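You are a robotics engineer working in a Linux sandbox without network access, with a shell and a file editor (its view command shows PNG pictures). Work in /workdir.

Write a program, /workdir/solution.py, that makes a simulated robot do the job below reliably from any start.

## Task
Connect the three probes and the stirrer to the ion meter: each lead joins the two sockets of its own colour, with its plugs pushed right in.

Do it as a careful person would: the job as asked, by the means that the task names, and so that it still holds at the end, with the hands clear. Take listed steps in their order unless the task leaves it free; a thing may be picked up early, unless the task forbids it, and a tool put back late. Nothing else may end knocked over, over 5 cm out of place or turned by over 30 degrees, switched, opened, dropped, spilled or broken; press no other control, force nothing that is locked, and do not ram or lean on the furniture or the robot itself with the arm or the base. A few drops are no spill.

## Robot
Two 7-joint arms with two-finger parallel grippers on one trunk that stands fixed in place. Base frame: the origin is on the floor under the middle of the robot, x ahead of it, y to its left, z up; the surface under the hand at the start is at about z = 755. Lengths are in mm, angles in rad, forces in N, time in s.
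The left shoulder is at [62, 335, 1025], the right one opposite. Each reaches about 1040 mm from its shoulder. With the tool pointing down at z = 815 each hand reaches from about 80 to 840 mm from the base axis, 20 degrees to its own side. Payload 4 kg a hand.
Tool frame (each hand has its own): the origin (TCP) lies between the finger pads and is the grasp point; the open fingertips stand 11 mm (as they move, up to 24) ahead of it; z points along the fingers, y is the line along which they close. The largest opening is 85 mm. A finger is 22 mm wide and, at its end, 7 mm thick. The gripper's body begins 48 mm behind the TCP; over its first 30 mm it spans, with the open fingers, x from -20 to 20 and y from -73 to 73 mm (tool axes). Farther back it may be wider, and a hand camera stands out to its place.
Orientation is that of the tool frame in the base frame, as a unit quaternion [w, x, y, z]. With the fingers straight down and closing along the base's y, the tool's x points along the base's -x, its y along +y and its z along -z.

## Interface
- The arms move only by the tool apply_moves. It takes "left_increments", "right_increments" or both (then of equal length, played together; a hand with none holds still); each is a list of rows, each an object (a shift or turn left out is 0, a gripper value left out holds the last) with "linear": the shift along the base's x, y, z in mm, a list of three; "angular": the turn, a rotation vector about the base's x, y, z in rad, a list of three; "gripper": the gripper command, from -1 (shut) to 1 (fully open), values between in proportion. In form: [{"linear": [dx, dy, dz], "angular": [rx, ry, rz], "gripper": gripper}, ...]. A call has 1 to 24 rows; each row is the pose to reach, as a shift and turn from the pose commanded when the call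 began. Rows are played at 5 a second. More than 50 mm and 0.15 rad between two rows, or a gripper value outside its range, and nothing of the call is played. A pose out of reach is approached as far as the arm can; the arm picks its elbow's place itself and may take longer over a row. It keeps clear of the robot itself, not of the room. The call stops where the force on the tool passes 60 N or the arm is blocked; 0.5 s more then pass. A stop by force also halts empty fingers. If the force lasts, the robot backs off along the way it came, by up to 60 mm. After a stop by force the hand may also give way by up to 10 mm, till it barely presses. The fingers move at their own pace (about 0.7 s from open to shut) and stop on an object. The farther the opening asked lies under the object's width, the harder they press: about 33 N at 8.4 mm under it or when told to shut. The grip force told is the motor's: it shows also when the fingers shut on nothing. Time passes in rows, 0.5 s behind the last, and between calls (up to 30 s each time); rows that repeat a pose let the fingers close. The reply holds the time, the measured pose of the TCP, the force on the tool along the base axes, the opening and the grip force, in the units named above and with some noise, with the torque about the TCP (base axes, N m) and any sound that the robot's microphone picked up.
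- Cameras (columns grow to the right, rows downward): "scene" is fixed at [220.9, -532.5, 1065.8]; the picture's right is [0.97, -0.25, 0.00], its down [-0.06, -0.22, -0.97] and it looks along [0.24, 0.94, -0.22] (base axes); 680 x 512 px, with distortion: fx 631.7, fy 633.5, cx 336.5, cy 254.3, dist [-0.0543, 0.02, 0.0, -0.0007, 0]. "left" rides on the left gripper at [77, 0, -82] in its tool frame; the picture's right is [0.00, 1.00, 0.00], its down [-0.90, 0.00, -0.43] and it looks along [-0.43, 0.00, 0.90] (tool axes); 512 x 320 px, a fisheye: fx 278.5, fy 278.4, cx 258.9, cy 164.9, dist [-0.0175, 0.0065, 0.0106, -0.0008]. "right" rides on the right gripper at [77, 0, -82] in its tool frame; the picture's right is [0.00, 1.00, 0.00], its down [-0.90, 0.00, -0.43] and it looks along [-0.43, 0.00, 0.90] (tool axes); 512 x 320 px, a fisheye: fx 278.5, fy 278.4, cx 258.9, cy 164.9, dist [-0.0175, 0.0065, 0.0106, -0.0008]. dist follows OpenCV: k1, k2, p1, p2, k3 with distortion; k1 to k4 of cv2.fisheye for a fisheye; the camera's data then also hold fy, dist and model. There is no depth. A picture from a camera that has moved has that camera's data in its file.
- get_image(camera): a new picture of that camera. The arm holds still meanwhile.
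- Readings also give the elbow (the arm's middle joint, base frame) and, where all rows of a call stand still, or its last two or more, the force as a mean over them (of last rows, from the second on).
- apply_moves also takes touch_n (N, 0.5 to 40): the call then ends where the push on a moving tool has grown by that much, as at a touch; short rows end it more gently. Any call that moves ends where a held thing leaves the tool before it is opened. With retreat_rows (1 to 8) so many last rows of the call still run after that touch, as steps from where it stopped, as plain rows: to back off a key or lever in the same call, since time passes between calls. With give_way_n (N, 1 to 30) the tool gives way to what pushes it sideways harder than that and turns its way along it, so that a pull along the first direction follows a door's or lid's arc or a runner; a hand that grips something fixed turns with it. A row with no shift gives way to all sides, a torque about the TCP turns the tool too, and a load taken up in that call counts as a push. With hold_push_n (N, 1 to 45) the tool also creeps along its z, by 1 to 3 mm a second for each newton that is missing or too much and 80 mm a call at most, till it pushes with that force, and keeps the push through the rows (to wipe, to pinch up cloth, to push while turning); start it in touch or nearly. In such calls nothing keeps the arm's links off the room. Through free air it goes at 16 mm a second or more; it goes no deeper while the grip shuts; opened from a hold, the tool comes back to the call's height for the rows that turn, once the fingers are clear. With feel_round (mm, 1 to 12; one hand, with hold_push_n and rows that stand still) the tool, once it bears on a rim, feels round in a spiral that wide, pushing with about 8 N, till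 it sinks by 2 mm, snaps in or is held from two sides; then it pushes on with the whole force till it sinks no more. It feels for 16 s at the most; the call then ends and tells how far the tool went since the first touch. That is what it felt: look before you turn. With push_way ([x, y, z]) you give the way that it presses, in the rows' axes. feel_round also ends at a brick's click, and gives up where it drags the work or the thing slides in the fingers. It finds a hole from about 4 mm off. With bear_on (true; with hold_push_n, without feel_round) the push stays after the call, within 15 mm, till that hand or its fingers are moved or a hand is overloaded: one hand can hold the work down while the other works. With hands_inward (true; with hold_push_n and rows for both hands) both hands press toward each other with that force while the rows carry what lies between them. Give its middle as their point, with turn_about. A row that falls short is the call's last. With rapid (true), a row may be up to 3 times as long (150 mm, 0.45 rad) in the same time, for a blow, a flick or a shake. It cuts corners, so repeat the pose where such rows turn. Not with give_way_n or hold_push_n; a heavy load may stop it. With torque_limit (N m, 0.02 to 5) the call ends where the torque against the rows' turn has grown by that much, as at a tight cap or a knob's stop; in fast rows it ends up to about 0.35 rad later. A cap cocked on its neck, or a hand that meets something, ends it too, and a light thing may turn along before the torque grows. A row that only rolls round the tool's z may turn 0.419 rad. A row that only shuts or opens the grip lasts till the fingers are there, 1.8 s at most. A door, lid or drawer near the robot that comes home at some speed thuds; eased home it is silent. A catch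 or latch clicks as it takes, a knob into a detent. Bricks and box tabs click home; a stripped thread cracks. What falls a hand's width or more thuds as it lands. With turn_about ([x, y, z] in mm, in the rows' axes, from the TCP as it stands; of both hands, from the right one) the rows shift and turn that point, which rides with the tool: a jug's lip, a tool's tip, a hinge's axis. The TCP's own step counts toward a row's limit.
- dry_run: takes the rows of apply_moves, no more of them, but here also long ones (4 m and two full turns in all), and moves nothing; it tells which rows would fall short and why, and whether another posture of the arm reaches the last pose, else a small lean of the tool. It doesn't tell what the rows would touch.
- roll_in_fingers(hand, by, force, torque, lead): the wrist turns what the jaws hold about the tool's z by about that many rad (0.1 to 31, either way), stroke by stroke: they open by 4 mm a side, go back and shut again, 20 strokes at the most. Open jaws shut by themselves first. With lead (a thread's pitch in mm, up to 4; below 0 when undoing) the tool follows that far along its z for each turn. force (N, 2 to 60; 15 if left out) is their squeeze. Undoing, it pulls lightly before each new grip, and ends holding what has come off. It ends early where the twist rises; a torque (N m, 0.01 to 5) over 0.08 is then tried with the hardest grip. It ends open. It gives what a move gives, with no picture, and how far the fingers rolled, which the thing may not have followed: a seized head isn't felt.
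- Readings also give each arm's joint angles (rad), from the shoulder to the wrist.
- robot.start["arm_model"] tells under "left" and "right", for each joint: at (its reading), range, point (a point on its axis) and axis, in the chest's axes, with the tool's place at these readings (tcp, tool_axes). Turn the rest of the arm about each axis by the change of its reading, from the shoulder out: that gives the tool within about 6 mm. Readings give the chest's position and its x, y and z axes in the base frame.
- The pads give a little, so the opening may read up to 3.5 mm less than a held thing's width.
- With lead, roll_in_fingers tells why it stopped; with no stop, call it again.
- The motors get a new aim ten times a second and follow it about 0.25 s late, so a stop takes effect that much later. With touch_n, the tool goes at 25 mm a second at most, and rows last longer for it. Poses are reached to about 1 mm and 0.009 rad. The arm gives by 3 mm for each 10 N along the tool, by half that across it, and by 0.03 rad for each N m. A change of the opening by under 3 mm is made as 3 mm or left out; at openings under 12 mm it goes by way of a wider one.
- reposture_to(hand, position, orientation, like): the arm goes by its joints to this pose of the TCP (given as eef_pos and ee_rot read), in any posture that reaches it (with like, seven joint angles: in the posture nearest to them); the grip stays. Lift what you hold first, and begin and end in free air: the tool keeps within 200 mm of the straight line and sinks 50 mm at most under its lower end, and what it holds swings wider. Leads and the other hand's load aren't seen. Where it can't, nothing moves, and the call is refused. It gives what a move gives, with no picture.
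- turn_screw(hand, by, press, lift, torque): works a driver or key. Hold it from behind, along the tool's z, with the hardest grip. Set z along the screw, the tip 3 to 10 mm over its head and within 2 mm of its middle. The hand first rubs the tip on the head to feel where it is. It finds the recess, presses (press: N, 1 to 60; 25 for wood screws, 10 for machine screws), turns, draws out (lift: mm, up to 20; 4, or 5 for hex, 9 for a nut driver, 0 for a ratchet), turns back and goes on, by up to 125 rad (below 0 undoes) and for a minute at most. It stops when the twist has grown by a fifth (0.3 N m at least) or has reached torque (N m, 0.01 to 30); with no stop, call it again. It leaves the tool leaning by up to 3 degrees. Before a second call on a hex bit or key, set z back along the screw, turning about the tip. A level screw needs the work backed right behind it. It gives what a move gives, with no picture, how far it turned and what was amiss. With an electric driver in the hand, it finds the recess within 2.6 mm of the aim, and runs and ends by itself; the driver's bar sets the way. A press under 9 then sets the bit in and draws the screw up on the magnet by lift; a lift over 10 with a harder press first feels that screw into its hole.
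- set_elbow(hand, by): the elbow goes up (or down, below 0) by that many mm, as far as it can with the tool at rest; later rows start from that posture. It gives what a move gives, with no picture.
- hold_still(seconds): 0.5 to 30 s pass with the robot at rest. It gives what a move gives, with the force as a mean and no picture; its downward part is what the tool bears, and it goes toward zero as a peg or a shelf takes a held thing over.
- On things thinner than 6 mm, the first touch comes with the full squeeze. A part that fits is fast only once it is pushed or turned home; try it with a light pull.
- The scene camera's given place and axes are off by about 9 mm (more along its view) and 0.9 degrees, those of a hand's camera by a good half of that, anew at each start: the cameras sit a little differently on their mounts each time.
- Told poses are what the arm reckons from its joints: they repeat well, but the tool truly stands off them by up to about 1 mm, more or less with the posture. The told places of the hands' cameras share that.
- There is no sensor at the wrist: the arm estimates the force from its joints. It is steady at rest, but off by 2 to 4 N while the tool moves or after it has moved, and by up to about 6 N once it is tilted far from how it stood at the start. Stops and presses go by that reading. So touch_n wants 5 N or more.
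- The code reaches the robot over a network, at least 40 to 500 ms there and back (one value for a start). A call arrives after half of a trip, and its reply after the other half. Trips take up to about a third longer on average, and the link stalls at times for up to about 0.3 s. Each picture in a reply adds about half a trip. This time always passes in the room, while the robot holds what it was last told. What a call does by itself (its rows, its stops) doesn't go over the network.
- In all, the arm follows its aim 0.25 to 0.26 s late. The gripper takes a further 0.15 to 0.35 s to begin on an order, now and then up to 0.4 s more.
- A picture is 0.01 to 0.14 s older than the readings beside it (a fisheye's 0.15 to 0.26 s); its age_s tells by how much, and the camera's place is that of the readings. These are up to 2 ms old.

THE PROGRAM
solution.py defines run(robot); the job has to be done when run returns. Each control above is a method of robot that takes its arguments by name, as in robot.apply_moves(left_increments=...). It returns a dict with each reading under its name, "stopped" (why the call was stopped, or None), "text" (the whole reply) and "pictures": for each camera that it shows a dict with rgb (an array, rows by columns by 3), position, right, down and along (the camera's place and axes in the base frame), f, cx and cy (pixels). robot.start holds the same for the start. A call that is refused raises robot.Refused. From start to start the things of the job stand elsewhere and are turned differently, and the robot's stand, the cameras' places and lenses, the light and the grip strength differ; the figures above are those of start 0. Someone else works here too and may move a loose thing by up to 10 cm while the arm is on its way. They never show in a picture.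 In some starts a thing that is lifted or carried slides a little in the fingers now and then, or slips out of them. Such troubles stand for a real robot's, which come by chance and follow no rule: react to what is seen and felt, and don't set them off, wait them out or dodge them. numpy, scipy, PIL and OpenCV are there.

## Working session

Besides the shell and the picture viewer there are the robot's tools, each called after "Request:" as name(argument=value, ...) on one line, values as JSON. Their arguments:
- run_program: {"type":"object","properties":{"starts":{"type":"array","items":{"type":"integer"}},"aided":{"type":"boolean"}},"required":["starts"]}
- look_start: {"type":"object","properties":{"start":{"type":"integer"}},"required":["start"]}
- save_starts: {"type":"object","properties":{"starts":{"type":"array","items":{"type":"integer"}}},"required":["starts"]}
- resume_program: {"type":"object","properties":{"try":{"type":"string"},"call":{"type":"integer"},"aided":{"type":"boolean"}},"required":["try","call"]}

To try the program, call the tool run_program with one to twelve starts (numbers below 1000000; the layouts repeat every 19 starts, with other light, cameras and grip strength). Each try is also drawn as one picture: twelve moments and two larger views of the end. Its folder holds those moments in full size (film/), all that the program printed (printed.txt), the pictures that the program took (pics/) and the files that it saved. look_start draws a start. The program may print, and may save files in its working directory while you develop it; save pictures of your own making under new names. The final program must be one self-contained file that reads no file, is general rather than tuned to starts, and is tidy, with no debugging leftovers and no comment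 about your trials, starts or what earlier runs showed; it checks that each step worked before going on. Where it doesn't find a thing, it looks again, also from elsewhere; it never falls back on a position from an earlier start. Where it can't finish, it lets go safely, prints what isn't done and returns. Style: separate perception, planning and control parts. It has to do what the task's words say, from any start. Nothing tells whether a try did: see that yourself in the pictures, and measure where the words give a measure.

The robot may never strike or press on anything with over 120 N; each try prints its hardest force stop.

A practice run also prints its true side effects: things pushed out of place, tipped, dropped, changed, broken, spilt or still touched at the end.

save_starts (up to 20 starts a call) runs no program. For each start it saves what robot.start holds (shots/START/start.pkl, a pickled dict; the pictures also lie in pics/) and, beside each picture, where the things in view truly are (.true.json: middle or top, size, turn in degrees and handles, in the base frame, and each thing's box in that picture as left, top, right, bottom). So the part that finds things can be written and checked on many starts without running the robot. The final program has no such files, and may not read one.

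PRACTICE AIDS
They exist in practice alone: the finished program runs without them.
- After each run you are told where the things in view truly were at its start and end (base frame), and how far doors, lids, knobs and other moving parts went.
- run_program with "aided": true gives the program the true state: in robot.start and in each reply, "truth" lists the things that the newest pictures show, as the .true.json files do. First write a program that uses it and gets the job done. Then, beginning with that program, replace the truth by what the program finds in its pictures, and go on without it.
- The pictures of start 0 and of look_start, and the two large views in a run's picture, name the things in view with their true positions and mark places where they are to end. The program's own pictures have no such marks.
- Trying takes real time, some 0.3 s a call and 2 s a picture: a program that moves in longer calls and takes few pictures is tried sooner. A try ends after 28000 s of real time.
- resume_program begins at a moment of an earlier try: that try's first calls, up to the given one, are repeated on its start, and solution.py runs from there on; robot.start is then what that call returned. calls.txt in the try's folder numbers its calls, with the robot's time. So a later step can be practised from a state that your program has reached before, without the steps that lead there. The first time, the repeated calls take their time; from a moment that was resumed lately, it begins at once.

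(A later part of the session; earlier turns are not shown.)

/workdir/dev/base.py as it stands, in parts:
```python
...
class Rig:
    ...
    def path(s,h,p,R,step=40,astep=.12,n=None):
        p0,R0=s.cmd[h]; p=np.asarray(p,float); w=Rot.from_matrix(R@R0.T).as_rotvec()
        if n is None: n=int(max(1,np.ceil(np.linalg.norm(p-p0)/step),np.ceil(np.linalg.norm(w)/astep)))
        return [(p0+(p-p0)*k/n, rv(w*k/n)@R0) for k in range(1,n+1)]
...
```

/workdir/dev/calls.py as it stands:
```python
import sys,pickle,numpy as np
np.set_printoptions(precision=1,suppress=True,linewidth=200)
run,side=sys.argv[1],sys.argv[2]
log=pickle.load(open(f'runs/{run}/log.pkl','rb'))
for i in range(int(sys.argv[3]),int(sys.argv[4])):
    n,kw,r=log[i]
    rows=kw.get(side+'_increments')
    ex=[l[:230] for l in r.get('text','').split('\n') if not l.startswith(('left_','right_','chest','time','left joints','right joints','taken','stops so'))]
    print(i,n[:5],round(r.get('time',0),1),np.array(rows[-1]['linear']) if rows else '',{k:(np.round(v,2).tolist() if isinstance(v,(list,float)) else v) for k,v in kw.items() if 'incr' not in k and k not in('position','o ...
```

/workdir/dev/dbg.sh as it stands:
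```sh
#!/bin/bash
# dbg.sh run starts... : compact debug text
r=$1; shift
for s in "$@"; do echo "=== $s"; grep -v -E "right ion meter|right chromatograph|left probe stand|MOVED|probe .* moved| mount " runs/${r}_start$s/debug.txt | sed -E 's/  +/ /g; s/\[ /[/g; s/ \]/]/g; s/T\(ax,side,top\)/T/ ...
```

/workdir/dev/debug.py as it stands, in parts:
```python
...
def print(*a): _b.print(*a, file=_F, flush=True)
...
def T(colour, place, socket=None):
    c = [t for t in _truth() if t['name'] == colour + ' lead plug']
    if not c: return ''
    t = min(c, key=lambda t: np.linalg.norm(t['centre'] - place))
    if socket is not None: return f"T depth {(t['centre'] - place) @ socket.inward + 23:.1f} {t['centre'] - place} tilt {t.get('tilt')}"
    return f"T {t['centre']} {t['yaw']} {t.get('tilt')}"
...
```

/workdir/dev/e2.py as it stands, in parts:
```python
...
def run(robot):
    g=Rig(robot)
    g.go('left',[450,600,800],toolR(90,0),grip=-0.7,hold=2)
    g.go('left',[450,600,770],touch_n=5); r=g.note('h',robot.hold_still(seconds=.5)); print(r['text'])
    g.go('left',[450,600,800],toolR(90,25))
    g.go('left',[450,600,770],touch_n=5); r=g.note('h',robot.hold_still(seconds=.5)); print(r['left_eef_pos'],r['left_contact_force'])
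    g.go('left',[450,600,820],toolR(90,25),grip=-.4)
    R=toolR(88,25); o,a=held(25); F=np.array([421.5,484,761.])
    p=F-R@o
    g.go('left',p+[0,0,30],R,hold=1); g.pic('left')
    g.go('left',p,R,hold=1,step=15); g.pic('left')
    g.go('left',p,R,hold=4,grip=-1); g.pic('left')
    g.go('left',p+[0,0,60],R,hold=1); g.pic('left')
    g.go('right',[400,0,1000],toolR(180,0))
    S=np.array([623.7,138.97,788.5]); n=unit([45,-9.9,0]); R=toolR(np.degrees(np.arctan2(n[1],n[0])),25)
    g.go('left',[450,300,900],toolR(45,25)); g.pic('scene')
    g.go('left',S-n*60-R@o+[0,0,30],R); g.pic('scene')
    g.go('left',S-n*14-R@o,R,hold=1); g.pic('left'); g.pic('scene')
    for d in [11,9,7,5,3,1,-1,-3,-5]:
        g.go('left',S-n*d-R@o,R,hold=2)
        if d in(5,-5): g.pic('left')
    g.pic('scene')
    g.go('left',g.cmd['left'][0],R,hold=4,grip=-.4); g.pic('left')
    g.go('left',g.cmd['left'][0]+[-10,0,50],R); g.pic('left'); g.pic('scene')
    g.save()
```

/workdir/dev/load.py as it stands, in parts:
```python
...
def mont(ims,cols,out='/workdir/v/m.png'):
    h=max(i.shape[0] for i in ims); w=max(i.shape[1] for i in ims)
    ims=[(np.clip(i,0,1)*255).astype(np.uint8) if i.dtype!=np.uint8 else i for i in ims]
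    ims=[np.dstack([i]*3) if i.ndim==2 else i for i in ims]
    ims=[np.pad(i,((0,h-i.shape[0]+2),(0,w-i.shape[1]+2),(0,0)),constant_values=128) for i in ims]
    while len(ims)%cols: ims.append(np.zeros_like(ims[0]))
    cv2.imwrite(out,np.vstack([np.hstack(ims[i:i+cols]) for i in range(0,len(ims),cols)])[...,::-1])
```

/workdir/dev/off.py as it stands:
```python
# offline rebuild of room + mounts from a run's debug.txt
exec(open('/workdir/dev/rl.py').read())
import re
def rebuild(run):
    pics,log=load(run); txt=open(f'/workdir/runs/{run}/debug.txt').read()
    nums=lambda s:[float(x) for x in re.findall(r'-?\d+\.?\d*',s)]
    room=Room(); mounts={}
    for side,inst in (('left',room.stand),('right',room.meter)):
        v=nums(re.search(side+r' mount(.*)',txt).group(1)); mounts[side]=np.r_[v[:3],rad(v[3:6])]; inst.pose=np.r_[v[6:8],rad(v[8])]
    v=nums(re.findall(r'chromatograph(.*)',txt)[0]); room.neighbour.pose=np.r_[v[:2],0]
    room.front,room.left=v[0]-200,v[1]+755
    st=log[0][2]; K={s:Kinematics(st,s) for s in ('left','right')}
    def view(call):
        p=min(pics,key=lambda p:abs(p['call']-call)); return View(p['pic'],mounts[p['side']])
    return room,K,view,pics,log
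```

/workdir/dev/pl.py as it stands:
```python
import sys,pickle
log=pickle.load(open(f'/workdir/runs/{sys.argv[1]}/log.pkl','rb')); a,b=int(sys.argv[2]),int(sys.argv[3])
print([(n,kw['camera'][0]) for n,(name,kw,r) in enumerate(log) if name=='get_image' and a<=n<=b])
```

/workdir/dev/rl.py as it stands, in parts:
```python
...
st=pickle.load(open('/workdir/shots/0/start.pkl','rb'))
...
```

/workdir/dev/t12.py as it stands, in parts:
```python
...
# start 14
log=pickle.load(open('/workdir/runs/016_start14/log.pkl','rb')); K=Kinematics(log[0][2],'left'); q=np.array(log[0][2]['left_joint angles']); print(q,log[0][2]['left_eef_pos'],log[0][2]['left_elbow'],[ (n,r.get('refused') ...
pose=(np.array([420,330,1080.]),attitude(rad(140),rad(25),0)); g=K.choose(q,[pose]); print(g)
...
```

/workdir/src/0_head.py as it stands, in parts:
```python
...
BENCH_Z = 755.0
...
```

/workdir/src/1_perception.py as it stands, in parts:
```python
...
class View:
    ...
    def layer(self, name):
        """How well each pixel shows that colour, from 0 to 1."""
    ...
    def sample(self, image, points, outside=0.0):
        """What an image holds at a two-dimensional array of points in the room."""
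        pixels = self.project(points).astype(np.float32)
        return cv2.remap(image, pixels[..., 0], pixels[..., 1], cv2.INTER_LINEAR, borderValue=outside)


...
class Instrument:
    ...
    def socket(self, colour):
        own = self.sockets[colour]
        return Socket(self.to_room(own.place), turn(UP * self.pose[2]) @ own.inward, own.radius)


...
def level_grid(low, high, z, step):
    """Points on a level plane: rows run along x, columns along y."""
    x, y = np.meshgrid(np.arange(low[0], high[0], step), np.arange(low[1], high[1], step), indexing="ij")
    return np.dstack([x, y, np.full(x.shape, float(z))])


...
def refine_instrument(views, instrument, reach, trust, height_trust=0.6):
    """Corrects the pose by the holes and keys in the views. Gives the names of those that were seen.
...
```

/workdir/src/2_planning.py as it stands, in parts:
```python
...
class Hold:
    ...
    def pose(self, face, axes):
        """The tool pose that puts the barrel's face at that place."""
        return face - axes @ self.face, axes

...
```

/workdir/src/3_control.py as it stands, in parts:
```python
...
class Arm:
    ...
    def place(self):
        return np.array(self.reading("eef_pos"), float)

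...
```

```bash
cd /workdir && for s in 100 412 858 1014 1111 1207 1304 1402 1517 1704 1810; do W=170 dev/dbg.sh 022 $s | grep -v -E "brace \[|feel 0 0 |SNAP 1 0|^\[[0-9]+\] pick .*[0-9]\) T |DONE|\] pick [a-z]+ [a-z]+ \[[-0-9. ]+\] -?[0-9]+ +T|height .* opening 1[12]" ; done | cut -c1-170 | head -120
```

```text
=== 100
[203] sight moved [-3.3 0.5] -0.1
[306] pick right red [489. 453.6] 90 tilt/skew [38. 0.] 2.5 cost 1.6 T [489.0, 453.0, 761.0] -180.0 90
[372] pick left yellow [415. 427.3] 80 tilt/skew [0. 0.] 0.0 cost 6.0 HIGH T [416.0, 426.0, 761.0] -13.0 90
[381] lay down at [459.3 413.3 783.7] 79
[412] aim True moved [3.1 -1.3 0.]
[471] feel 0 2.5 1.5@6 1.4@9 1.4@14 tip [-0.6 2.] F [0.7 -0.1] T [-0.4 -1.4 1.9] tilt 10
[481] feel 0 -2.5 1.4@6 1.5@9 1.5@14 tip [-0.7 -2.2] F [1.2 -0.7] T [-0.5 -1. 2.1] tilt 10
[489] feel 2.5 0 1.4@6 1.3@10 1.4@14 tip [2.3 0.2] F [0.5 -0.3] T [-0.4 -0.6 1.8] tilt 10
[497] feel -2.5 0 1.3@6 1.3@8 1.3@14 tip [-2.4 -0.5] F [1. -1.4] T [-0.3 -0.8 1.8] tilt 10
[507] feel 0 5 8.0@-1 9.8@6 9.8@14 tip [-0.4 6.6] F [0.8 1.] T [-0.8 -1.2 2.7] tilt 9
[511] JAM 1 0 9.8@17 9.6@22 9.6@26 9.6@26 tip [-0.7 6.5] F [0.3 6.5] T [-0.5 -0.6 2.3] tilt 11
[519] JAM 6 0 9.8@9 9.5@10 9.5@11 9.7@14 9.8@18 9.8@23 9.8@24 9.9@27 tip [-0.7 5.2] F [-1.3 10.2] T [-0.7 -0.6 2.5] tilt 19
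[526] LOST -3 0 9.9@9 9.8@4 9.9@10 9.8@14 9.9@17 9.9@22 15.5@21 tip [-1.2 10.1] F [-0.2 -2.9] T [-5.6 -0.8 2.2] tilt 7
the green plug does not go into the probe stand
[532] held: back 22.3 side 1.0 opening 12.0 T [-1.3 -0.7 2.2] tilt 5
[532] aim True moved [1.8 0.3 0.]
[545] risky way [604.6 379.6 966.2] [445. 415.7 974.8] risk 17 ends [35, 148]
[567] held: back 26.3 side 0.7 opening 12.0 T [-2.6 -0.4 -0.1] tilt 90
[589] risky way [600.7 412.9 969.5] [265. 470. 1110.] risk 9 ends [30, 359]
=== 412
[76] pick right green [493.3 -39.2] -92 tilt/skew [25. 0.] 0.0 cost 1.5 T [495.0, -39.0, 761.0] -2.0 90
[371] pick left yellow [340.8 341.6] 56 tilt/skew [0. 0.] 0.0 cost 6.0 HIGH T [342.0, 341.0, 761.0] -35.0 90
[378] lay down at [362.4 310.1 783.7] 86
[423] risky way [583.8 330.6 970.9] [403. 364.7 974.8] risk 18 ends [33, 159]
[461] risky way [582. 370.8 968.8] [403. 364.7 974.8] risk 18 ends [34, 143]
# 488 reposture_to REFUSED it found no way there; nothing moved
[509] risky way [582.9 408.9 971.5] [265. 470. 1110.] risk 6 ends [32, 342]
=== 858
[143] held: back 26.9 side 0.1 opening 12.0 T [-0.4 -0.2 0.1] tilt 90
[247] pick right green [465.2 -90.2] -93 tilt/skew [38. 0.] 0.0 cost 1.4 T [466.0, -89.0, 761.0] -5.0 90
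[308] pick right red [437.8 479.9] 87 tilt/skew [38. 0.] 0.0 cost 1.4 T [438.0, 479.0, 761.0] -3.0 90
[423] pick left green [503.8 409.9] 98 tilt/skew [25. -10.] 0.0 cost 1.1 T [505.0, 409.0, 761.0] -171.0 90
[435] held: back 27.1 side 0.4 opening 12.3 T [-1. -0.9 -0.3] tilt 89
# 480 reposture_to REFUSED it found no way there; nothing moved
[499] risky way [566.4 379.9 967.8] [265. 470. 1110.] risk 9 ends [33, 342]
=== 1014
[191] held: back 26.6 side 0.3 opening 12.0 T [-0.2 0.1 -0.3] tilt 90
[243] held: back 26.6 side -0.1 opening 12.0 T [-0.7 -0.7 -0.4] tilt 90
[366] held: back 26.6 side -0.7 opening 12.0 T [-1.2 1. -0.6] tilt 90
[407] held: back 28.1 side -0.4 opening 12.0 T [-1.8 0.2 0.] tilt 90
[449] held: back 27.8 side -0.5 opening 12.0 T [-1.2 -0.2 -0.2] tilt 90
# 453 reposture_to REFUSED it found no way there; nothing moved
[469] risky way [552.7 397. 970.5] [265. 470. 1110.] risk 9 ends [31, 324]
=== 1111
[71] pick right green [472. -28.] -90 tilt/skew [25. 0.] 2.5 cost 0.2 T [473.0, -29.0, 761.0] 2.0 90
[230] pick right red [481.8 -135.] -76 tilt/skew [38. 0.] 0.0 cost 1.4 T [483.0, -135.0, 761.0] 12.0 90
[362] held: back 26.9 side 1.1 opening 12.2 T [-1.7 -0.8 0.6] tilt 90
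[386] risky way [551.1 303.4 970.2] [394. 367.7 974.8] risk 19 ends [26, 152]
[406] held: back 26.6 side 1.1 opening 12.2 T [-2.2 -0.9 0.1] tilt 90
[431] risky way [542.8 345.6 970.5] [394. 367.7 974.8] risk 25 ends [29, 128]
[458] held: back 27.4 side 0.7 opening 12.2 T [-1.3 0.1 0.3] tilt 90
# 463 reposture_to REFUSED it found no way there; nothing moved
# 466 reposture_to REFUSED it found no way there; nothing moved
[466] risky way [512.9 350.7 1013.7] [586.3 371.3 1011.6] risk 9 ends [59, 36]
[484] risky way [533.9 383.5 969.2] [265. 470. 1110.] risk 19 ends [29, 316]
=== 1207
[129] yellow right [430.9 -37.3] -95 cost 32.3 +0.0
[186] yellow right [431.1 -36.9] -94 cost 33.6 +0.0
[242] pick right yellow [429.8 -36.5] -91 tilt/skew [25. -32.] 2.5 cost 3.6 T [430.0, -36.0, 761.0] -1.0 90
[251] held: back 26.9 side -0.1 opening 12.0 T [-1.3 0.7 -0.7] tilt 90
[256] sight moved [-7.6 -4.9] 2.7
[398] pick left green [616.1 351.4] 86 tilt/skew [38. 0.] 0.0 cost 1.4 T [615.0, 352.0, 761.0] 176.0 90
[416] aim True moved [1.4 1.3 0.]
=== 1304
[73] pick right green [500.5 -26.4] -88 tilt/skew [25. 0.] -2.5 cost 0.2 T [502.0, -27.0, 761.0] -1.0 90
[242] pick right blue [462.6 -162.3] -89 tilt/skew [50. 0.] 0.0 cost 2.6 T [464.0, -162.0, 761.0] -2.0 90
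[402] risky way [530.2 306. 970.] [397. 364.7 974.8] risk 19 ends [36, 143]
[412] pick left green [515.3 431.1] 73 tilt/skew [12. 32.] 0.0 cost 4.7 T [515.0, 433.0, 762.0] 72.0 86
[421] held: back 28.5 side -1.0 opening 12.1 T [0.5 1. 0.4] tilt 89
the green socket of the probe stand is not where it was
the green socket of the probe stand is not where it was
the green socket of the probe stand is not where it was
[440] lay down at [454.5 423.9 781.1] 75
the green plug is to be taken anew
[502] feel 0 2.5 3.1@5 3.4@10 3.6@13 tip [-0.6 3.2] F [-0. -0.1] T [-0.6 1.5 3.9] tilt 15
[506] JAM 1 0 3.8@16 4.0@22 4.1@26 4.1@26 tip [-0.8 3.2] F [1.3 -1.7] T [0. 0.9 4.] tilt 14
[514] JAM 6 0 4.1@9 3.9@8 3.9@10 4.0@14 4.4@18 4.8@23 4.8@26 4.8@26 tip [-0.6 3.5] F [1.5 1.5] T [-0.6 1.5 4.] tilt 10
[522] JAM -3 0 4.9@8 4.8@7 4.8@10 4.8@14 4.7@19 4.8@23 4.7@25 4.8@25 tip [-0.6 2.9] F [1.2 -2.3] T [-0. 1.2 4.] tilt 19
[529] SNAP 12 0 4.8@10 4.7@4 5.1@11 5.5@14 6.3@18 10.3@17 10.5@26 tip [-0.6 3.5] F [2.1 -0.1] T [-1.1 1.5 4.3] tilt 3
[542] pick left blue [466.3 317.8] 94 tilt/skew [12. 10.] 2.5 cost 3.3 T [465.0, 319.0, 761.0] -174.0 90
[551] held: back 28.6 side -0.9 opening 12.1 T [-0.1 0.9 0.4] tilt 90
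[577] risky way [527. 386.5 956.1] [265. 470. 1110.] risk 15 ends [39, 315]
=== 1402
[192] held: back 26.1 side -0.0 opening 12.1 T [-0.5 0.3 -0.2] tilt 90
[318] sight moved [-2.1 0.] -0.2
[381] held: back 26.3 side -1.3 opening 12.1 T [0.1 0.9 -0.3] tilt 90
[414] pick left green [603.6 362.1] 91 tilt/skew [12. 20.] 2.5 cost 4.7 T [603.0, 364.0, 761.0] -180.0 90
[423] held: back 31.1 side -1.4 opening 12.1 T [-0.1 1.3 -0.2] tilt 90
[423] lay down at [545.5 350.8 781.1] 91
[449] held: back 26.6 side -1.5 opening 12.1 T [-0.2 1.4 -0.1] tilt 90
=== 1517
[191] held: back 26.1 side -0.4 opening 12.0 T [-0.9 0. -0.3] tilt 90
[303] pick right red [453.6 365.4] 84 tilt/skew [25. 0.] 2.5 cost 1.2 T [455.0, 366.0, 761.0] -7.0 90
[363] pick left yellow [341.6 342.4] 82 tilt/skew [0. 0.] 0.0 cost 6.0 HIGH T [341.0, 344.0, 761.0] -9.0 90
[369] lay down at [371.2 313.4 783.7] 78
# 400 reposture_to REFUSED it found no way there; nothing moved
[417] risky way [529.5 281.1 969.7] [385. 364.7 974.8] risk 23 ends [35, 161]
[459] risky way [534.8 318.5 970.8] [385. 364.7 974.8] risk 21 ends [32, 139]
[469] pick left blue [393.3 406.1] 44 tilt/skew [25. 10.] -2.5 cost 1.3 T [393.0, 407.0, 761.0] -46.0 90
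[506] risky way [540.2 359.9 973.6] [265. 470. 1110.] risk 11 ends [31, 327]
=== 1704
[83] held: back 26.3 side 1.0 opening 11.8 T [-0.4 -0.8 -0.3] tilt 90
[131] held: back 26.4 side 1.0 opening 11.8 T [0.6 -0.9 0.1] tilt 90
[181] held: back 26.1 side 0.6 opening 11.8 T [-0. -0.4 -0.] tilt 90
[235] held: back 26.4 side 0.8 opening 11.8 T [0. -0.3 -0.2] tilt 90
[352] pick left yellow [338.9 328.2] 56 tilt/skew [0. 0.] 0.0 cost 6.0 HIGH T [340.0, 330.0, 761.0] -36.0 90
[359] lay down at [375.2 311.7 783.7] 86
[383] held: back 27.0 side -1.4 opening 11.8 T [-0.4 1. 0.3] tilt 89
[405] risky way [583.2 329.3 972.3] [397. 367.7 974.8] risk 17 ends [34, 167]
[425] held: back 27.0 side -1.5 opening 11.8 T [0. 1.4 -0.1] tilt 90
[446] risky way [584.5 369.2 972.9] [397. 367.7 974.8] risk 18 ends [33, 151]
[468] held: back 26.9 side -1.5 opening 11.8 T [0.1 1.6 -0.] tilt 90
# 472 reposture_to REFUSED it found no way there; nothing moved
=== 1810
[251] held: back 26.3 side 0.3 opening 11.9 T [0.3 -0.6 -0.] tilt 90
[255] sight moved [-3.6 -0.] -1.0
[305] pick right red [488.6 453.2] 86 tilt/skew [38. 0.] 0.0 cost 1.4 T [489.0, 453.0, 761.0] 180.0 90
[370] pick left yellow [413.9 424.2] 78 tilt/skew [0. 0.] 0.0 cost 6.0 HIGH T [416.0, 426.0, 761.0] -13.0 90
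[379] lay down at [459. 410. 783.7] 80
```

```bash
cd /workdir && python3 dev/pl.py 022_start1613 280 420; cat dev/show.py; python3 dev/show.py 022_start1613 289 354 357 361 366 372; W=250 dev/dbg.sh 022 100 | sed -n '/pick left green/,/pick left blue/p'; W=250 dev/dbg.sh 022 1304 | sed -n '/pick left green/,/pick left blue/p'
```

```text
[(289, 'l'), (297, 'r'), (309, 'r'), (315, 'r'), (328, 'r'), (354, 'l'), (357, 'l'), (361, 'l'), (366, 'l'), (369, 'l'), (389, 'l'), (392, 'l'), (396, 'l'), (401, 'l'), (407, 'l')]
# show.py run call call ... : montage of the pictures taken at these calls
import sys
exec(open('/workdir/dev/load.py').read())
pics,log=load(sys.argv[1]); want=[int(a) for a in sys.argv[2:]]
ims=[]
for w in want:
    p=min(pics,key=lambda p:abs(p['call']-w)); im=p['pic']['rgb'].copy(); cv2.putText(im,str(p['call']),(4,16),0,0.55,(255,0,255),2); ims.append(im)
mont(ims,min(3,len(ims)))
[438] pick left green [524.7 508.2] 78 T [525.0, 506.0, 761.0] -13.0 90
[444] height 0.3 opening 12.0 grip 27.0
[464] feel 0 0 1.2@6 1.1@10 1.2@14 tip [-0.1 0.5] F [1.6 -0.6] T [-0.2 -0.2 1.8] tilt 9
[471] feel 0 2.5 1.5@6 1.4@9 1.4@14 tip [-0.6 2.] F [0.7 -0.1] T [-0.4 -1.4 1.9] tilt 10
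[481] feel 0 -2.5 1.4@6 1.5@9 1.5@14 tip [-0.7 -2.2] F [1.2 -0.7] T [-0.5 -1. 2.1] tilt 10
[489] feel 2.5 0 1.4@6 1.3@10 1.4@14 tip [2.3 0.2] F [0.5 -0.3] T [-0.4 -0.6 1.8] tilt 10
[497] feel -2.5 0 1.3@6 1.3@8 1.3@14 tip [-2.4 -0.5] F [1. -1.4] T [-0.3 -0.8 1.8] tilt 10
[507] feel 0 5 8.0@-1 9.8@6 9.8@14 tip [-0.4 6.6] F [0.8 1.] T [-0.8 -1.2 2.7] tilt 9
[511] JAM 1 0 9.8@17 9.6@22 9.6@26 9.6@26 tip [-0.7 6.5] F [0.3 6.5] T [-0.5 -0.6 2.3] tilt 11
[519] JAM 6 0 9.8@9 9.5@10 9.5@11 9.7@14 9.8@18 9.8@23 9.8@24 9.9@27 tip [-0.7 5.2] F [-1.3 10.2] T [-0.7 -0.6 2.5] tilt 19
[526] LOST -3 0 9.9@9 9.8@4 9.9@10 9.8@14 9.9@17 9.9@22 15.5@21 tip [-1.2 10.1] F [-0.2 -2.9] T [-5.6 -0.8 2.2] tilt 7
the green plug does not go into the probe stand
[532] held: back 22.3 side 1.0 opening 12.0 T [-1.3 -0.7 2.2] tilt 5
[532] aim True moved [1.8 0.3 0.]
[537] feel 0 0 3.8@4 5.0@8 5.6@12 tip [0.6 0.6] F [2.7 -0.1] T [-0.6 -0.4 1.7] tilt 5
[540] SNAP 1 0 6.9@16 10.3@18 10.3@25 tip [0.7 0.4] F [3. -5.1] T [-1.3 -1.2 2.] tilt 4
[545] risky way [604.6 379.6 966.2] [445. 415.7 974.8] risk 17 ends [35, 148]
[555] pick left blue [431. 489.3] 81 T [432.0, 487.0, 761.0] -9.0 90
[412] pick left green [515.3 431.1] 73 tilt/skew [12. 32.] 0.0 cost 4.7 T [515.0, 433.0, 762.0] 72.0 86
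[418] height -2.5 opening 12.1 grip 32.8
[421] held: back 28.5 side -1.0 opening 12.1 T [0.5 1. 0.4] tilt 89
the green socket of the probe stand is not where it was
the green socket of the probe stand is not where it was
the green socket of the probe stand is not where it was
[440] lay down at [454.5 423.9 781.1] 75
the green plug is to be taken anew
[471] pick left green [456.8 431.3] 71 T [455.0, 432.0, 765.0] 71.0 72
[478] height -0.1 opening 12.1 grip 33.0
[495] feel 0 0 1.5@5 1.4@10 1.5@14 tip [-0.1 0.] F [0.2 -0.5] T [-0.5 1.4 3.8] tilt 18
[502] feel 0 2.5 3.1@5 3.4@10 3.6@13 tip [-0.6 3.2] F [-0. -0.1] T [-0.6 1.5 3.9] tilt 15
[506] JAM 1 0 3.8@16 4.0@22 4.1@26 4.1@26 tip [-0.8 3.2] F [1.3 -1.7] T [0. 0.9 4.] tilt 14
[514] JAM 6 0 4.1@9 3.9@8 3.9@10 4.0@14 4.4@18 4.8@23 4.8@26 4.8@26 tip [-0.6 3.5] F [1.5 1.5] T [-0.6 1.5 4.] tilt 10
[522] JAM -3 0 4.9@8 4.8@7 4.8@10 4.8@14 4.7@19 4.8@23 4.7@25 4.8@25 tip [-0.6 2.9] F [1.2 -2.3] T [-0. 1.2 4.] tilt 19
[529] SNAP 12 0 4.8@10 4.7@4 5.1@11 5.5@14 6.3@18 10.3@17 10.5@26 tip [-0.6 3.5] F [2.1 -0.1] T [-1.1 1.5 4.3] tilt 3
[542] pick left blue [466.3 317.8] 94 tilt/skew [12. 10.] 2.5 cost 3.3 T [465.0, 319.0, 761.0] -174.0 90
```

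View /workdir/v/m.png

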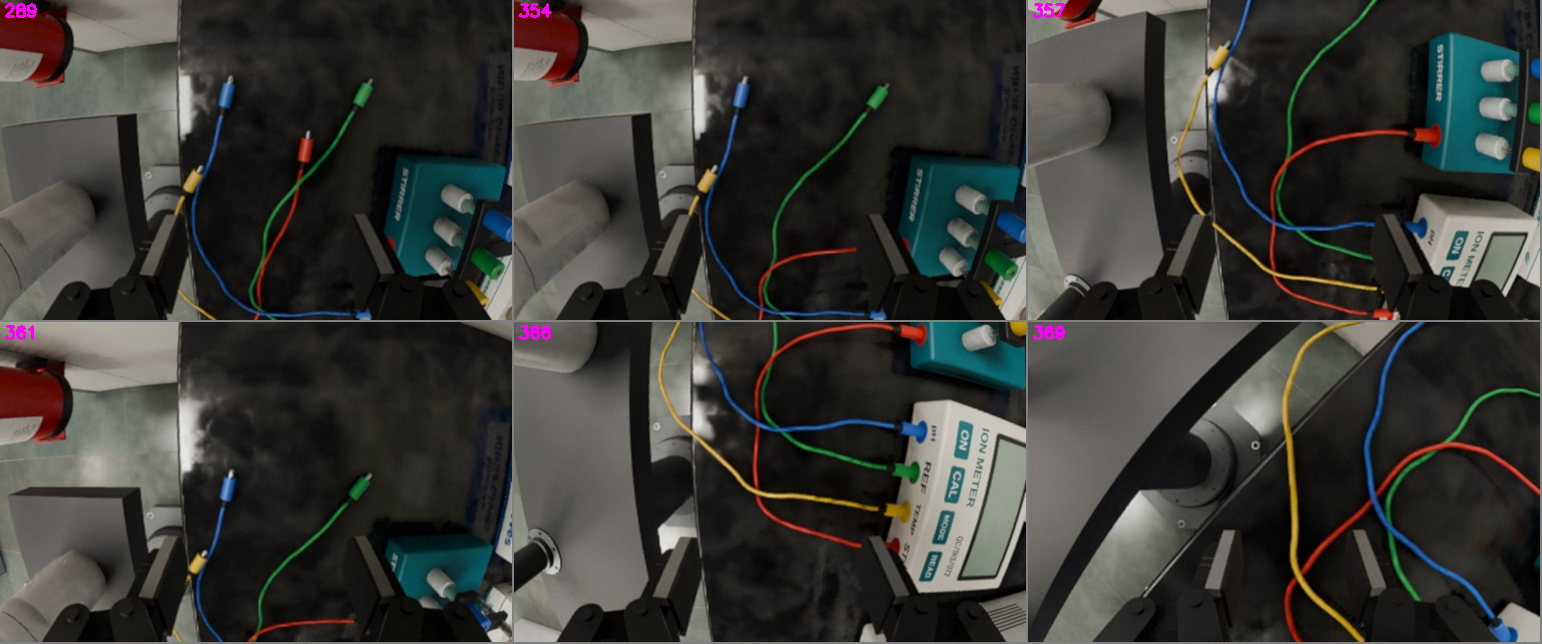

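```bash
cd /workdir && cat > dev/t33.py <<'EOF'
exec(open('/workdir/dev/off.py').read())
# bench edge relative to the chromatograph
for run in ('022_start1613','022_start100','022_start412','022_start1207','022_start1014'):
    room,K,view,pics,log=rebuild(run)
    ps=[p for p in pics if p['side']=='left' and p['rd']['left_opening']>60]
    v=view(ps[0]['call']); x0=room.neighbour.pose[0]
    g=level_grid((x0-280,v.place[1]-60),(x0-160,v.place[1]+60),BENCH_Z,1.0); prof=np.median(v.sample(v.layer('value'),g),axis=1)
    print(run,round(x0),np.round(prof[40:80:2]*100).astype(int), 'from',-240)
EOF
python3 dev/t33.py; python3 dev/pl.py 022_start1613 400 520; python3 dev/calls.py 022_start1613 left 476 488; python3 dev/show.py 022_start1613 392 401 424 436 439 476
```

```text
022_start1613 479 [49 50 52 52 53 51 38 45 71 77 77 76 73 65 46 35 29 23 20 20] from -240
022_start100 575 [52 53 53 53 53 54 54 55 49 49 80 96 91 69 48 40 36 33 28 24] from -240
022_start412 533 [46 47 48 49 46 31 44 57 55 51 50 48 47 45 43 41 37 33 28 25] from -240
022_start1207 638 [30 31 34 45 65 74 67 66 63 59 56 51 45 44 46 47 45 39 35 34] from -240
022_start1014 521 [56 56 57 57 58 58 58 58 60 58 43 59 91 93 93 85 65 48 40 34] from -240
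[(401, 'l'), (407, 'l'), (424, 'l'), (427, 'l'), (431, 'l'), (436, 'l'), (439, 'l'), (456, 'l'), (459, 'l'), (463, 'l'), (468, 'l'), (475, 'l'), (495, 'l'), (498, 'l'), (502, 'l'), (507, 'l'), (512, 'l'), (517, 'l')]
476 apply 869.9 [ 15.6   3.1 -30.3] {'touch_n': 14} [373.3, 132.1, 821.0] [0.9, -0.1, 0.8] 22.4
477 apply 871.7 [  0.5  -0.  -23.6] {'touch_n': 14} [373.5, 133.0, 797.3] [1.3, -0.5, 1.8] 22.4
478 apply 872.8 [ 0.3 -0.9  0.1] {'touch_n': 14} [374.6, 131.8, 797.7] [1.2, -1.1, 1.3] 22.4
479 apply 873.8 [-0.8  0.3 -0.3] {'touch_n': 14} [373.1, 131.8, 797.6] [0.9, -0.9, 2.2] 22.4
480 apply 874.9 [ 0.7  0.3 -0.2] {'touch_n': 14} [374.5, 131.4, 797.5] [0.7, -0.8, 1.7] 22.4
481 apply 876.8 [ -0.7   0.7 -23.1] {'touch_n': 5} [374.4, 132.5, 782.2] [0.9, -0.1, 1.7] 22.4 stopped in row 6 (left hand): the force on the tool changed by as much as was asked; the commanded pose now lies on the row's line, as far along as the tool got
482 apply 877.6 [0.  0.  0.5] {} [373.4, 132.7, 782.2] [0.5, -0.1, 0.0] 22.4
483 apply 879.3 [0. 0. 0.] {} [373.3, 132.8, 782.3] [0.0, 0.1, 0.7] 2.0
484 apply 880.2 [0. 0. 0.] {} [373.3, 132.8, 782.3] [0.0, 0.1, 0.7] 2.0
485 apply 882.8 [ 0.   0.  89.1] {'touch_n': 10} [378.6, 130.7, 822.2] [4.2, -0.7, -2.3] 2.0 stopped in row 3 (left hand): the force on the tool changed by as much as was asked; the commanded pose now lies on the row's line, as far along as the tool got
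486 apply 885.5 [  0.    0.  -45.2] {'touch_n': 6} [376.5, 132.5, 782.3] [-0.1, 0.8, 1.9] 2.0 stopped in row 5 (left hand): the force on the tool changed by as much as was asked; the commanded pose now lies on the row's line, as far along as the tool got
487 apply 887.1 [0. 0. 0.] {} [376.5, 131.5, 782.3] [-0.2, 0.8, 0.8] 28.0
```

View /workdir/v/m.png

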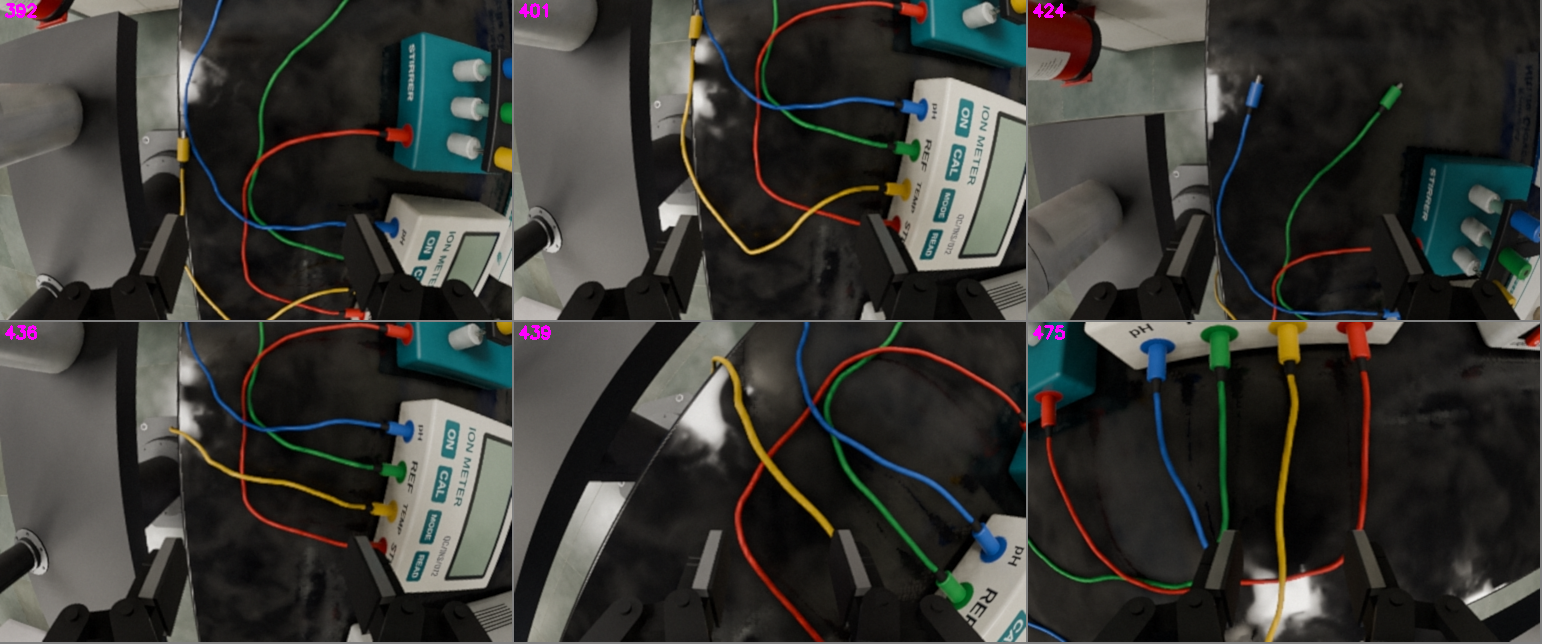

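```bash
cd /workdir && cat > dev/t34.py <<'EOF'
import re,glob,sys,numpy as np
np.set_printoptions(precision=1,suppress=True,linewidth=170)
nums=lambda s:[float(x) for x in re.findall(r'-?\d+\.?\d*',s)]
for r in sys.argv[1:]:
  for d in sorted(glob.glob(f'/workdir/runs/{r}_*')):
    out=[]; col=None; first=True
    for l in open(d+'/debug.txt'):
        m=re.search(r'pick (left|right) (\w+)',l)
        if m: col=m.group(2)[0]; first=True; side=m.group(1)
        if 'feel' in l and side=='left' and first:
            first=False; T=nums(l.split('top)')[1]) if 'top)' in l else [0,0,0,0]
            dep=re.findall(r'(-?\d+\.\d)@',l)
            out.append(f"{col} d{dep[0]}>{dep[-1]} s{T[1]} t{T[2]} a{T[3]:.0f}")
    print(d[14:].replace('_start',' '),' | '.join(out))
EOF
python3 dev/t34.py 021 022; python3 dev/pl.py 022_start100 395 535; python3 dev/pl.py 022_start1304 400 500
```

```text
021 100 
021 177 y d2.1>4.4 s1.2 t0.8 a2 | g d2.3>5.3 s2.0 t-0.1 a0 | b d2.6>5.3 s1.3 t-0.8 a0
021 255 y d2.3>5.0 s0.3 t0.3 a0 | g d2.9>5.1 s-0.2 t-0.1 a0 | b d2.5>4.8 s0.0 t-0.2 a3
021 334 y d0.1>0.1 s-0.9 t1.2 a5 | g d2.1>5.1 s-0.8 t0.4 a2 | b d3.2>5.3 s-0.8 t-0.1 a4
021 412 y d2.8>4.6 s-1.3 t0.5 a0 | g d1.8>8.3 s-1.4 t0.0 a1
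021 493 y d2.9>5.1 s-1.3 t-0.1 a1 | g d3.1>5.4 s-1.4 t0.4 a1 | b d4.0>6.5 s-1.2 t-0.2 a2
021 565 y d1.4>3.8 s-2.9 t0.8 a3 | g d0.5>2.5 s-2.9 t0.8 a4 | b d1.3>3.2 s-2.9 t0.2 a0
021 627 y d4.4>7.2 s0.6 t-1.6 a3 | g d4.5>7.0 s0.8 t-0.8 a4 | b d3.5>6.0 s1.3 t-0.6 a3
021 704 y d3.3>5.8 s1.0 t0.3 a1 | g d2.9>5.1 s1.4 t0.5 a0 | b d3.0>5.9 s1.0 t0.1 a1
021 781 y d4.1>9.6 s-1.7 t-0.4 a1 | g d5.5>7.6 s-1.9 t-0.7 a3 | b d3.7>3.8 s-1.3 t-1.2 a1
021 858 y d2.8>4.6 s-0.4 t0.5 a3 | g d2.4>4.8 s-1.4 t0.3 a1 | b d2.5>4.5 s-0.9 t0.2 a0
021 935 y d0.3>0.2 s-0.2 t1.7 a6 | g d2.4>4.1 s-0.6 t0.1 a2 | b d3.3>5.6 s-0.5 t-1.4 a2
022 100 y d4.2>7.0 s-0.8 t1.3 a3 | g d1.2>1.2 s-0.2 t1.8 a9 | b d4.1>6.9 s-0.7 t1.2 a1
022 1014 y d3.8>7.1 s1.4 t0.5 a1 | g d3.8>7.0 s1.7 t0.3 a2 | b d3.9>6.7 s1.8 t0.3 a1
022 1111 y d4.4>6.8 s-2.1 t-0.2 a1 | g d3.1>6.0 s-1.9 t-0.2 a1 | b d3.8>6.4 s-1.2 t0.6 a3
022 1207 r d2.2>4.5 s0.1 t0.2 a90 | y d2.8>5.2 s0.2 t-0.4 a1 | g d0.7>4.0 s0.3 t-0.2 a3 | b d2.1>4.4 s0.6 t0.8 a3
022 1304 y d3.0>8.4 s1.3 t0.1 a2 | g d1.5>1.5 s1.4 t3.8 a18 | b d3.1>5.7 s1.5 t-0.1 a2
022 1402 y d1.5>3.4 s1.3 t0.7 a1 | g d1.8>4.1 s1.3 t0.1 a0 | b d1.3>3.2 s1.5 t0.6 a3
022 1517 y d2.2>4.6 s0.8 t-0.1 a2 | g d2.5>5.2 s-0.1 t-0.1 a3 | b d1.4>3.1 s0.2 t0.3 a2
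022 1613 g d3.0>5.3 s0.9 t-0.5 a2 | b d3.1>5.3 s1.6 t-0.6 a0
022 1704 y d1.5>3.9 s1.4 t0.3 a1 | g d2.5>5.4 s0.7 t0.0 a3 | b d2.0>3.7 s0.8 t-0.1 a0
022 1810 y d3.1>5.6 s0.6 t-0.5 a3 | g d3.2>5.7 s0.7 t-0.6 a2 | b d3.2>5.4 s0.1 t-1.0 a2
022 412 y d2.0>4.0 s-1.4 t0.3 a1 | g d3.9>9.6 s-1.0 t-0.4 a0 | b d3.2>6.8 s-1.2 t-0.4 a2
022 858 y d2.6>4.5 s-1.1 t-0.1 a1 | g d2.6>4.6 s-0.1 t-0.0 a1 | b d2.8>4.8 s-1.3 t0.2 a1
[(395, 'l'), (404, 'l'), (412, 'l'), (429, 'l'), (433, 'l'), (438, 'l'), (447, 'l'), (456, 'l'), (532, 'l')]
[(408, 'l'), (412, 'l'), (421, 'l'), (434, 'l'), (437, 'l'), (440, 'l'), (462, 'l'), (466, 'l'), (471, 'l'), (481, 'l'), (490, 'l')]
```

```bash
cd /workdir && cat > dev/t35.py <<'EOF'
exec(open('/workdir/dev/off.py').read())
ims=[]
for run,calls in (('022_start100',(412,456,532)),('022_start1304',(434,481,490))):
    room,K,view,pics,log=rebuild(run)
    for c in calls:
        p=min(pics,key=lambda p:abs(p['call']-c)); im=p['pic']['rgb'][110:320,130:390].copy(); im=cv2.resize(im,None,fx=2,fy=2,interpolation=cv2.INTER_CUBIC)
        cv2.putText(im,run[9:]+' '+str(p['call']),(4,16),0,0.55,(255,0,255),2); ims.append(im)
        rd=p['rd']; t=min([t for t in p['truth'] if 'plug' in t['name']],key=lambda t:np.linalg.norm(np.array(t['centre'])-rd['left_eef_pos']))
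        print(run,p['call'],rd['left_eef_pos'],rd['left_contact_force'],t['name'],t['centre'],t.get('tilt'),t['yaw'])
mont(ims,3)
EOF
python3 dev/t35.py; python3 dev/calls.py 022_start100 left 446 464 | cut -c1-150
```

```text
022_start100 412 [659.6, 319.9, 1008.8] [-2.3, -5.7, 0.9] yellow lead plug [678.0, 314.0, 999.0] 4 162.0
022_start100 456 [654.2, 358.8, 1009.5] [-1.0, -5.4, -0.5] green lead plug [672.0, 353.0, 999.0] 5 162.0
022_start100 532 [654.3, 358.6, 1010.1] [-1.8, -5.5, -1.7] green lead plug [672.0, 353.0, 1003.0] 5 162.0
022_start1304 434 [580.6, 323.5, 1006.8] [-1.2, 0.3, 3.7] green lead plug [599.0, 316.0, 999.0] 0 156.0
022_start1304 481 [453.1, 420.2, 836.5] [-0.6, -2.0, -0.4] green lead plug [457.0, 431.0, 820.0] 72 70.0
022_start1304 490 [580.4, 323.4, 1009.9] [-2.2, -1.3, 1.9] green lead plug [596.0, 317.0, 999.0] 17 154.0
446 apply 748.9 [0. 0. 0.] {} [522.5, 496.9, 836.5] [-1.4, -0.7, -2.6] 12.0
447 get_i 0  {} None None None
448 repos 751.7  {} [541.3, 478.1, 894.4] [-1.4, -0.3, -0.7] 12.0
449 repos 753.5  {} [560.3, 458.2, 930.8] [0.4, 0.9, -1.5] 12.0
450 repos 755.2  {} [579.6, 438.4, 960.5] [0.0, -0.2, -0.8] 12.0
451 repos 756.9  {} [598.1, 418.4, 985.4] [-0.5, -1.3, -1.1] 12.0
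452 repos 758.5  {} [617.1, 398.4, 1004.3] [-1.4, -2.4, -1.4] 12.0
453 repos 760.6  {} [635.6, 378.6, 1017.9] [-2.4, -4.3, -2.3] 12.0
454 repos 763.5  {} [654.2, 358.7, 1009.4] [-1.1, -5.3, -0.5] 12.0
455 apply 764.4 [0. 0. 0.] {} [654.2, 358.8, 1009.5] [-1.0, -5.4, -0.5] 12.0
456 get_i 0  {} None None None
457 apply 767.8 [  0.2  -0.6 -51.1] {'touch_n': 14} [654.3, 358.6, 958.0] [-0.9, -4.7, -0.6] 12.0
458 apply 768.9 [ 0.1 -0.4  0.4] {'touch_n': 14} [654.1, 357.7, 959.5] [-1.3, -4.7, -0.4] 12.0
459 apply 770.1 [ 0.3  0.5 -1.1] {'touch_n': 14} [654.4, 358.9, 958.4] [-1.6, -4.6, -0.5] 12.0
460 apply 771.2 [-0.  -0.7  0. ] {'touch_n': 14} [654.9, 358.3, 957.4] [-1.9, -5.6, -0.8] 12.0
461 apply 772.7 [-0.5 -0.1 -5. ] {} [653.7, 358.2, 954.2] [-2.0, -3.8, 1.6] 12.0
462 apply 774.0 [-0.6  0.1 -2.8] {} [653.9, 358.2, 954.3] [-2.7, -4.6, 5.7] 12.0
463 apply 775.3 [-0.9  0.  -2.8] {} [653.7, 358.2, 954.2] [-1.9, -4.2, 9.2] 12.0
```

View /workdir/v/m.png

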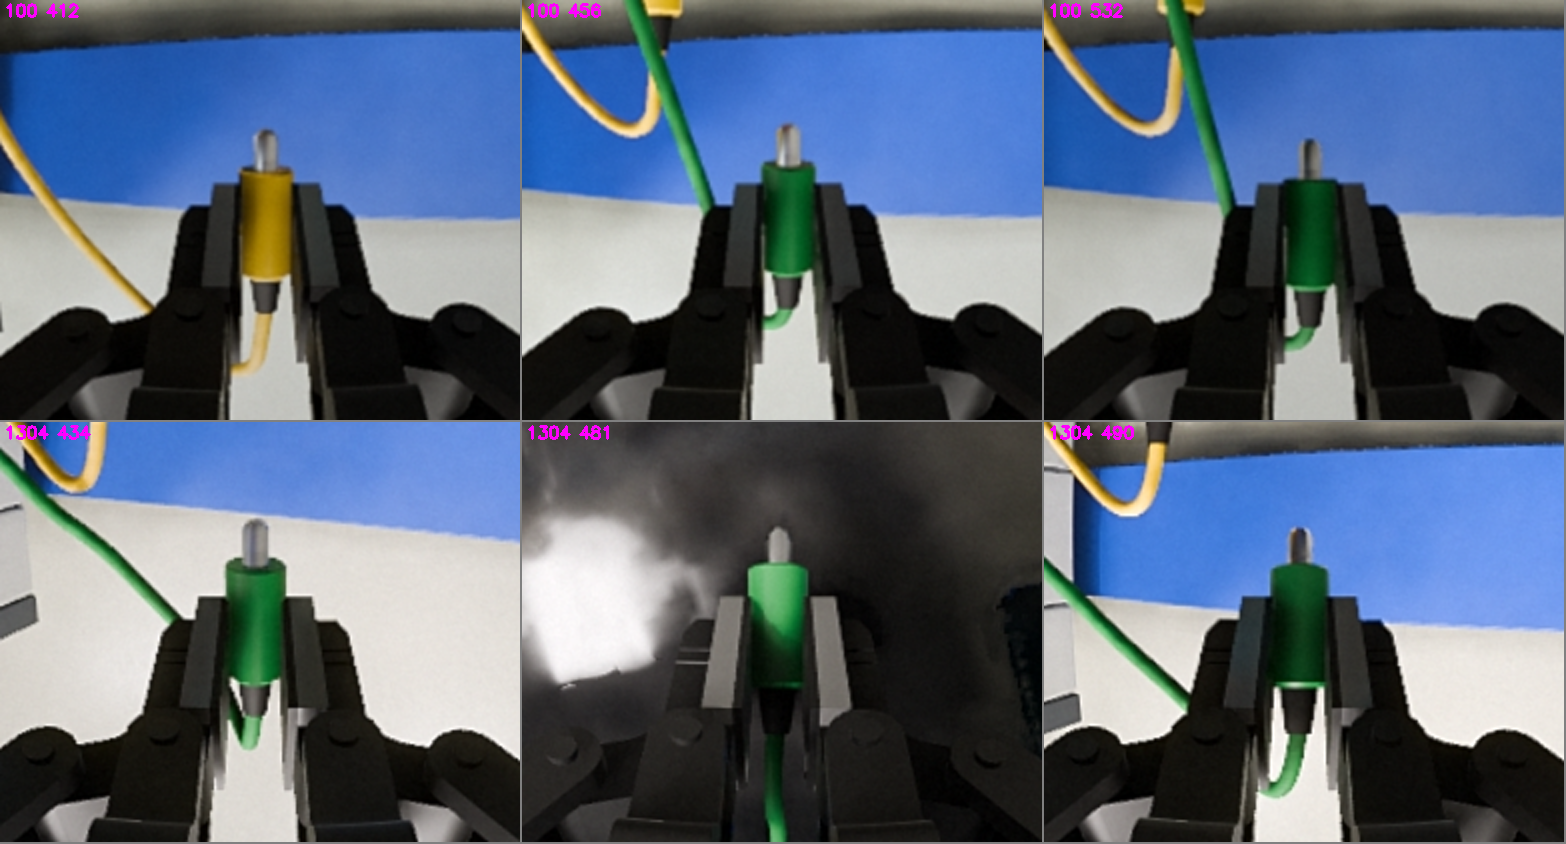

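```bash
cd /workdir && cat > dev/t36.py <<'EOF'
exec(open('/workdir/dev/off.py').read())
# probe estimate from the probe views against the true plug places at the end
for r in sys.argv[1:]:
  for d in sorted(glob.glob(f'/workdir/runs/{r}_*')):
    run=os.path.basename(d); room,K,view,pics,log=rebuild(run); st=room.stand
    true={}
    for n,k,rep in log[::-1]:
        for t in rep.get('truth',[]):
            if 'plug' in t['name'] and 930<t['centre'][2]<936 and t['name'].split()[0] not in true: true[t['name'].split()[0]]=np.array(t['centre'])
    if len(true)<2: continue
    err=lambda: np.mean([(st.socket(c).place-true[c])[:2] for c in true],axis=0)
    out=[err()]; p0=st.pose.copy(); st.plugged={'red'}
    for p in pics:
        if p['side']=='left' and p['call']>100 and p['rd']['left_eef_pos'][2]>1000 and p['rd']['left_opening']>20 and np.linalg.norm(np.array(p['pic']['position'])-st.socket('green').place)<235:
            st.pose=p0.copy(); seen=refine_instrument([view(p['call'])],st,14,8.0); out.append((p['call'],''.join(sorted(s[0] for s in seen)),err()))
    print(run,*out)
EOF
python3 dev/t36.py 022; python3 dev/show.py 022_start1304 434 490 > /dev/null; cp v/m.png v/a.png; python3 dev/show.py 022_start100 412 429 456; python3 -c "
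import cv2,numpy as np
a=cv2.imread('/workdir/v/a.png');b=cv2.imread('/workdir/v/m.png');a=np.pad(a,((0,0),(0,b.shape[1]-a.shape[1]),(0,0)));cv2.imwrite('/workdir/v/m.png',np.vstack([a,b]))"
```

```text
022_start100 [2.  0.3] (367, 'bgy', array([-0.9,  1. ])) (433, '', array([2. , 0.3]))
022_start1014 [-1.2 -0.9] (353, 'bgy', array([-1.9, -0.7]))
022_start1111 [-0.5  0.8] (348, 'bgy', array([-0.6,  0.3]))
022_start1207 [ -7.7 -11.6] (352, 'bgy', array([ 0.1, -1.1]))
022_start1304 [ 0.5 -0.5] (368, 'bgy', array([ 0.7, -0.8])) (466, '', array([ 0.5, -0.5]))
022_start1402 [ 1.2 -0.9] (364, 'bgy', array([ 1.2, -0.8]))
022_start1517 [ 0.7 -0.3] (359, 'bgy', array([ 0.8, -0.4]))
022_start1613 [-1.3 -0.4] (521, 'bgy', array([-1.2, -1. ]))
022_start1704 [ 0.1 -1.1] (347, 'bgy', array([ 0. , -1.2]))
022_start1810 [-0.6 -0.7] (365, 'bgy', array([-0.5, -0.8]))
022_start412 [0.  1.3] (366, 'bgy', array([0.2, 1.4]))
022_start858 [-0.1  1.1] (371, 'bgy', array([-0.3,  0.9]))
```

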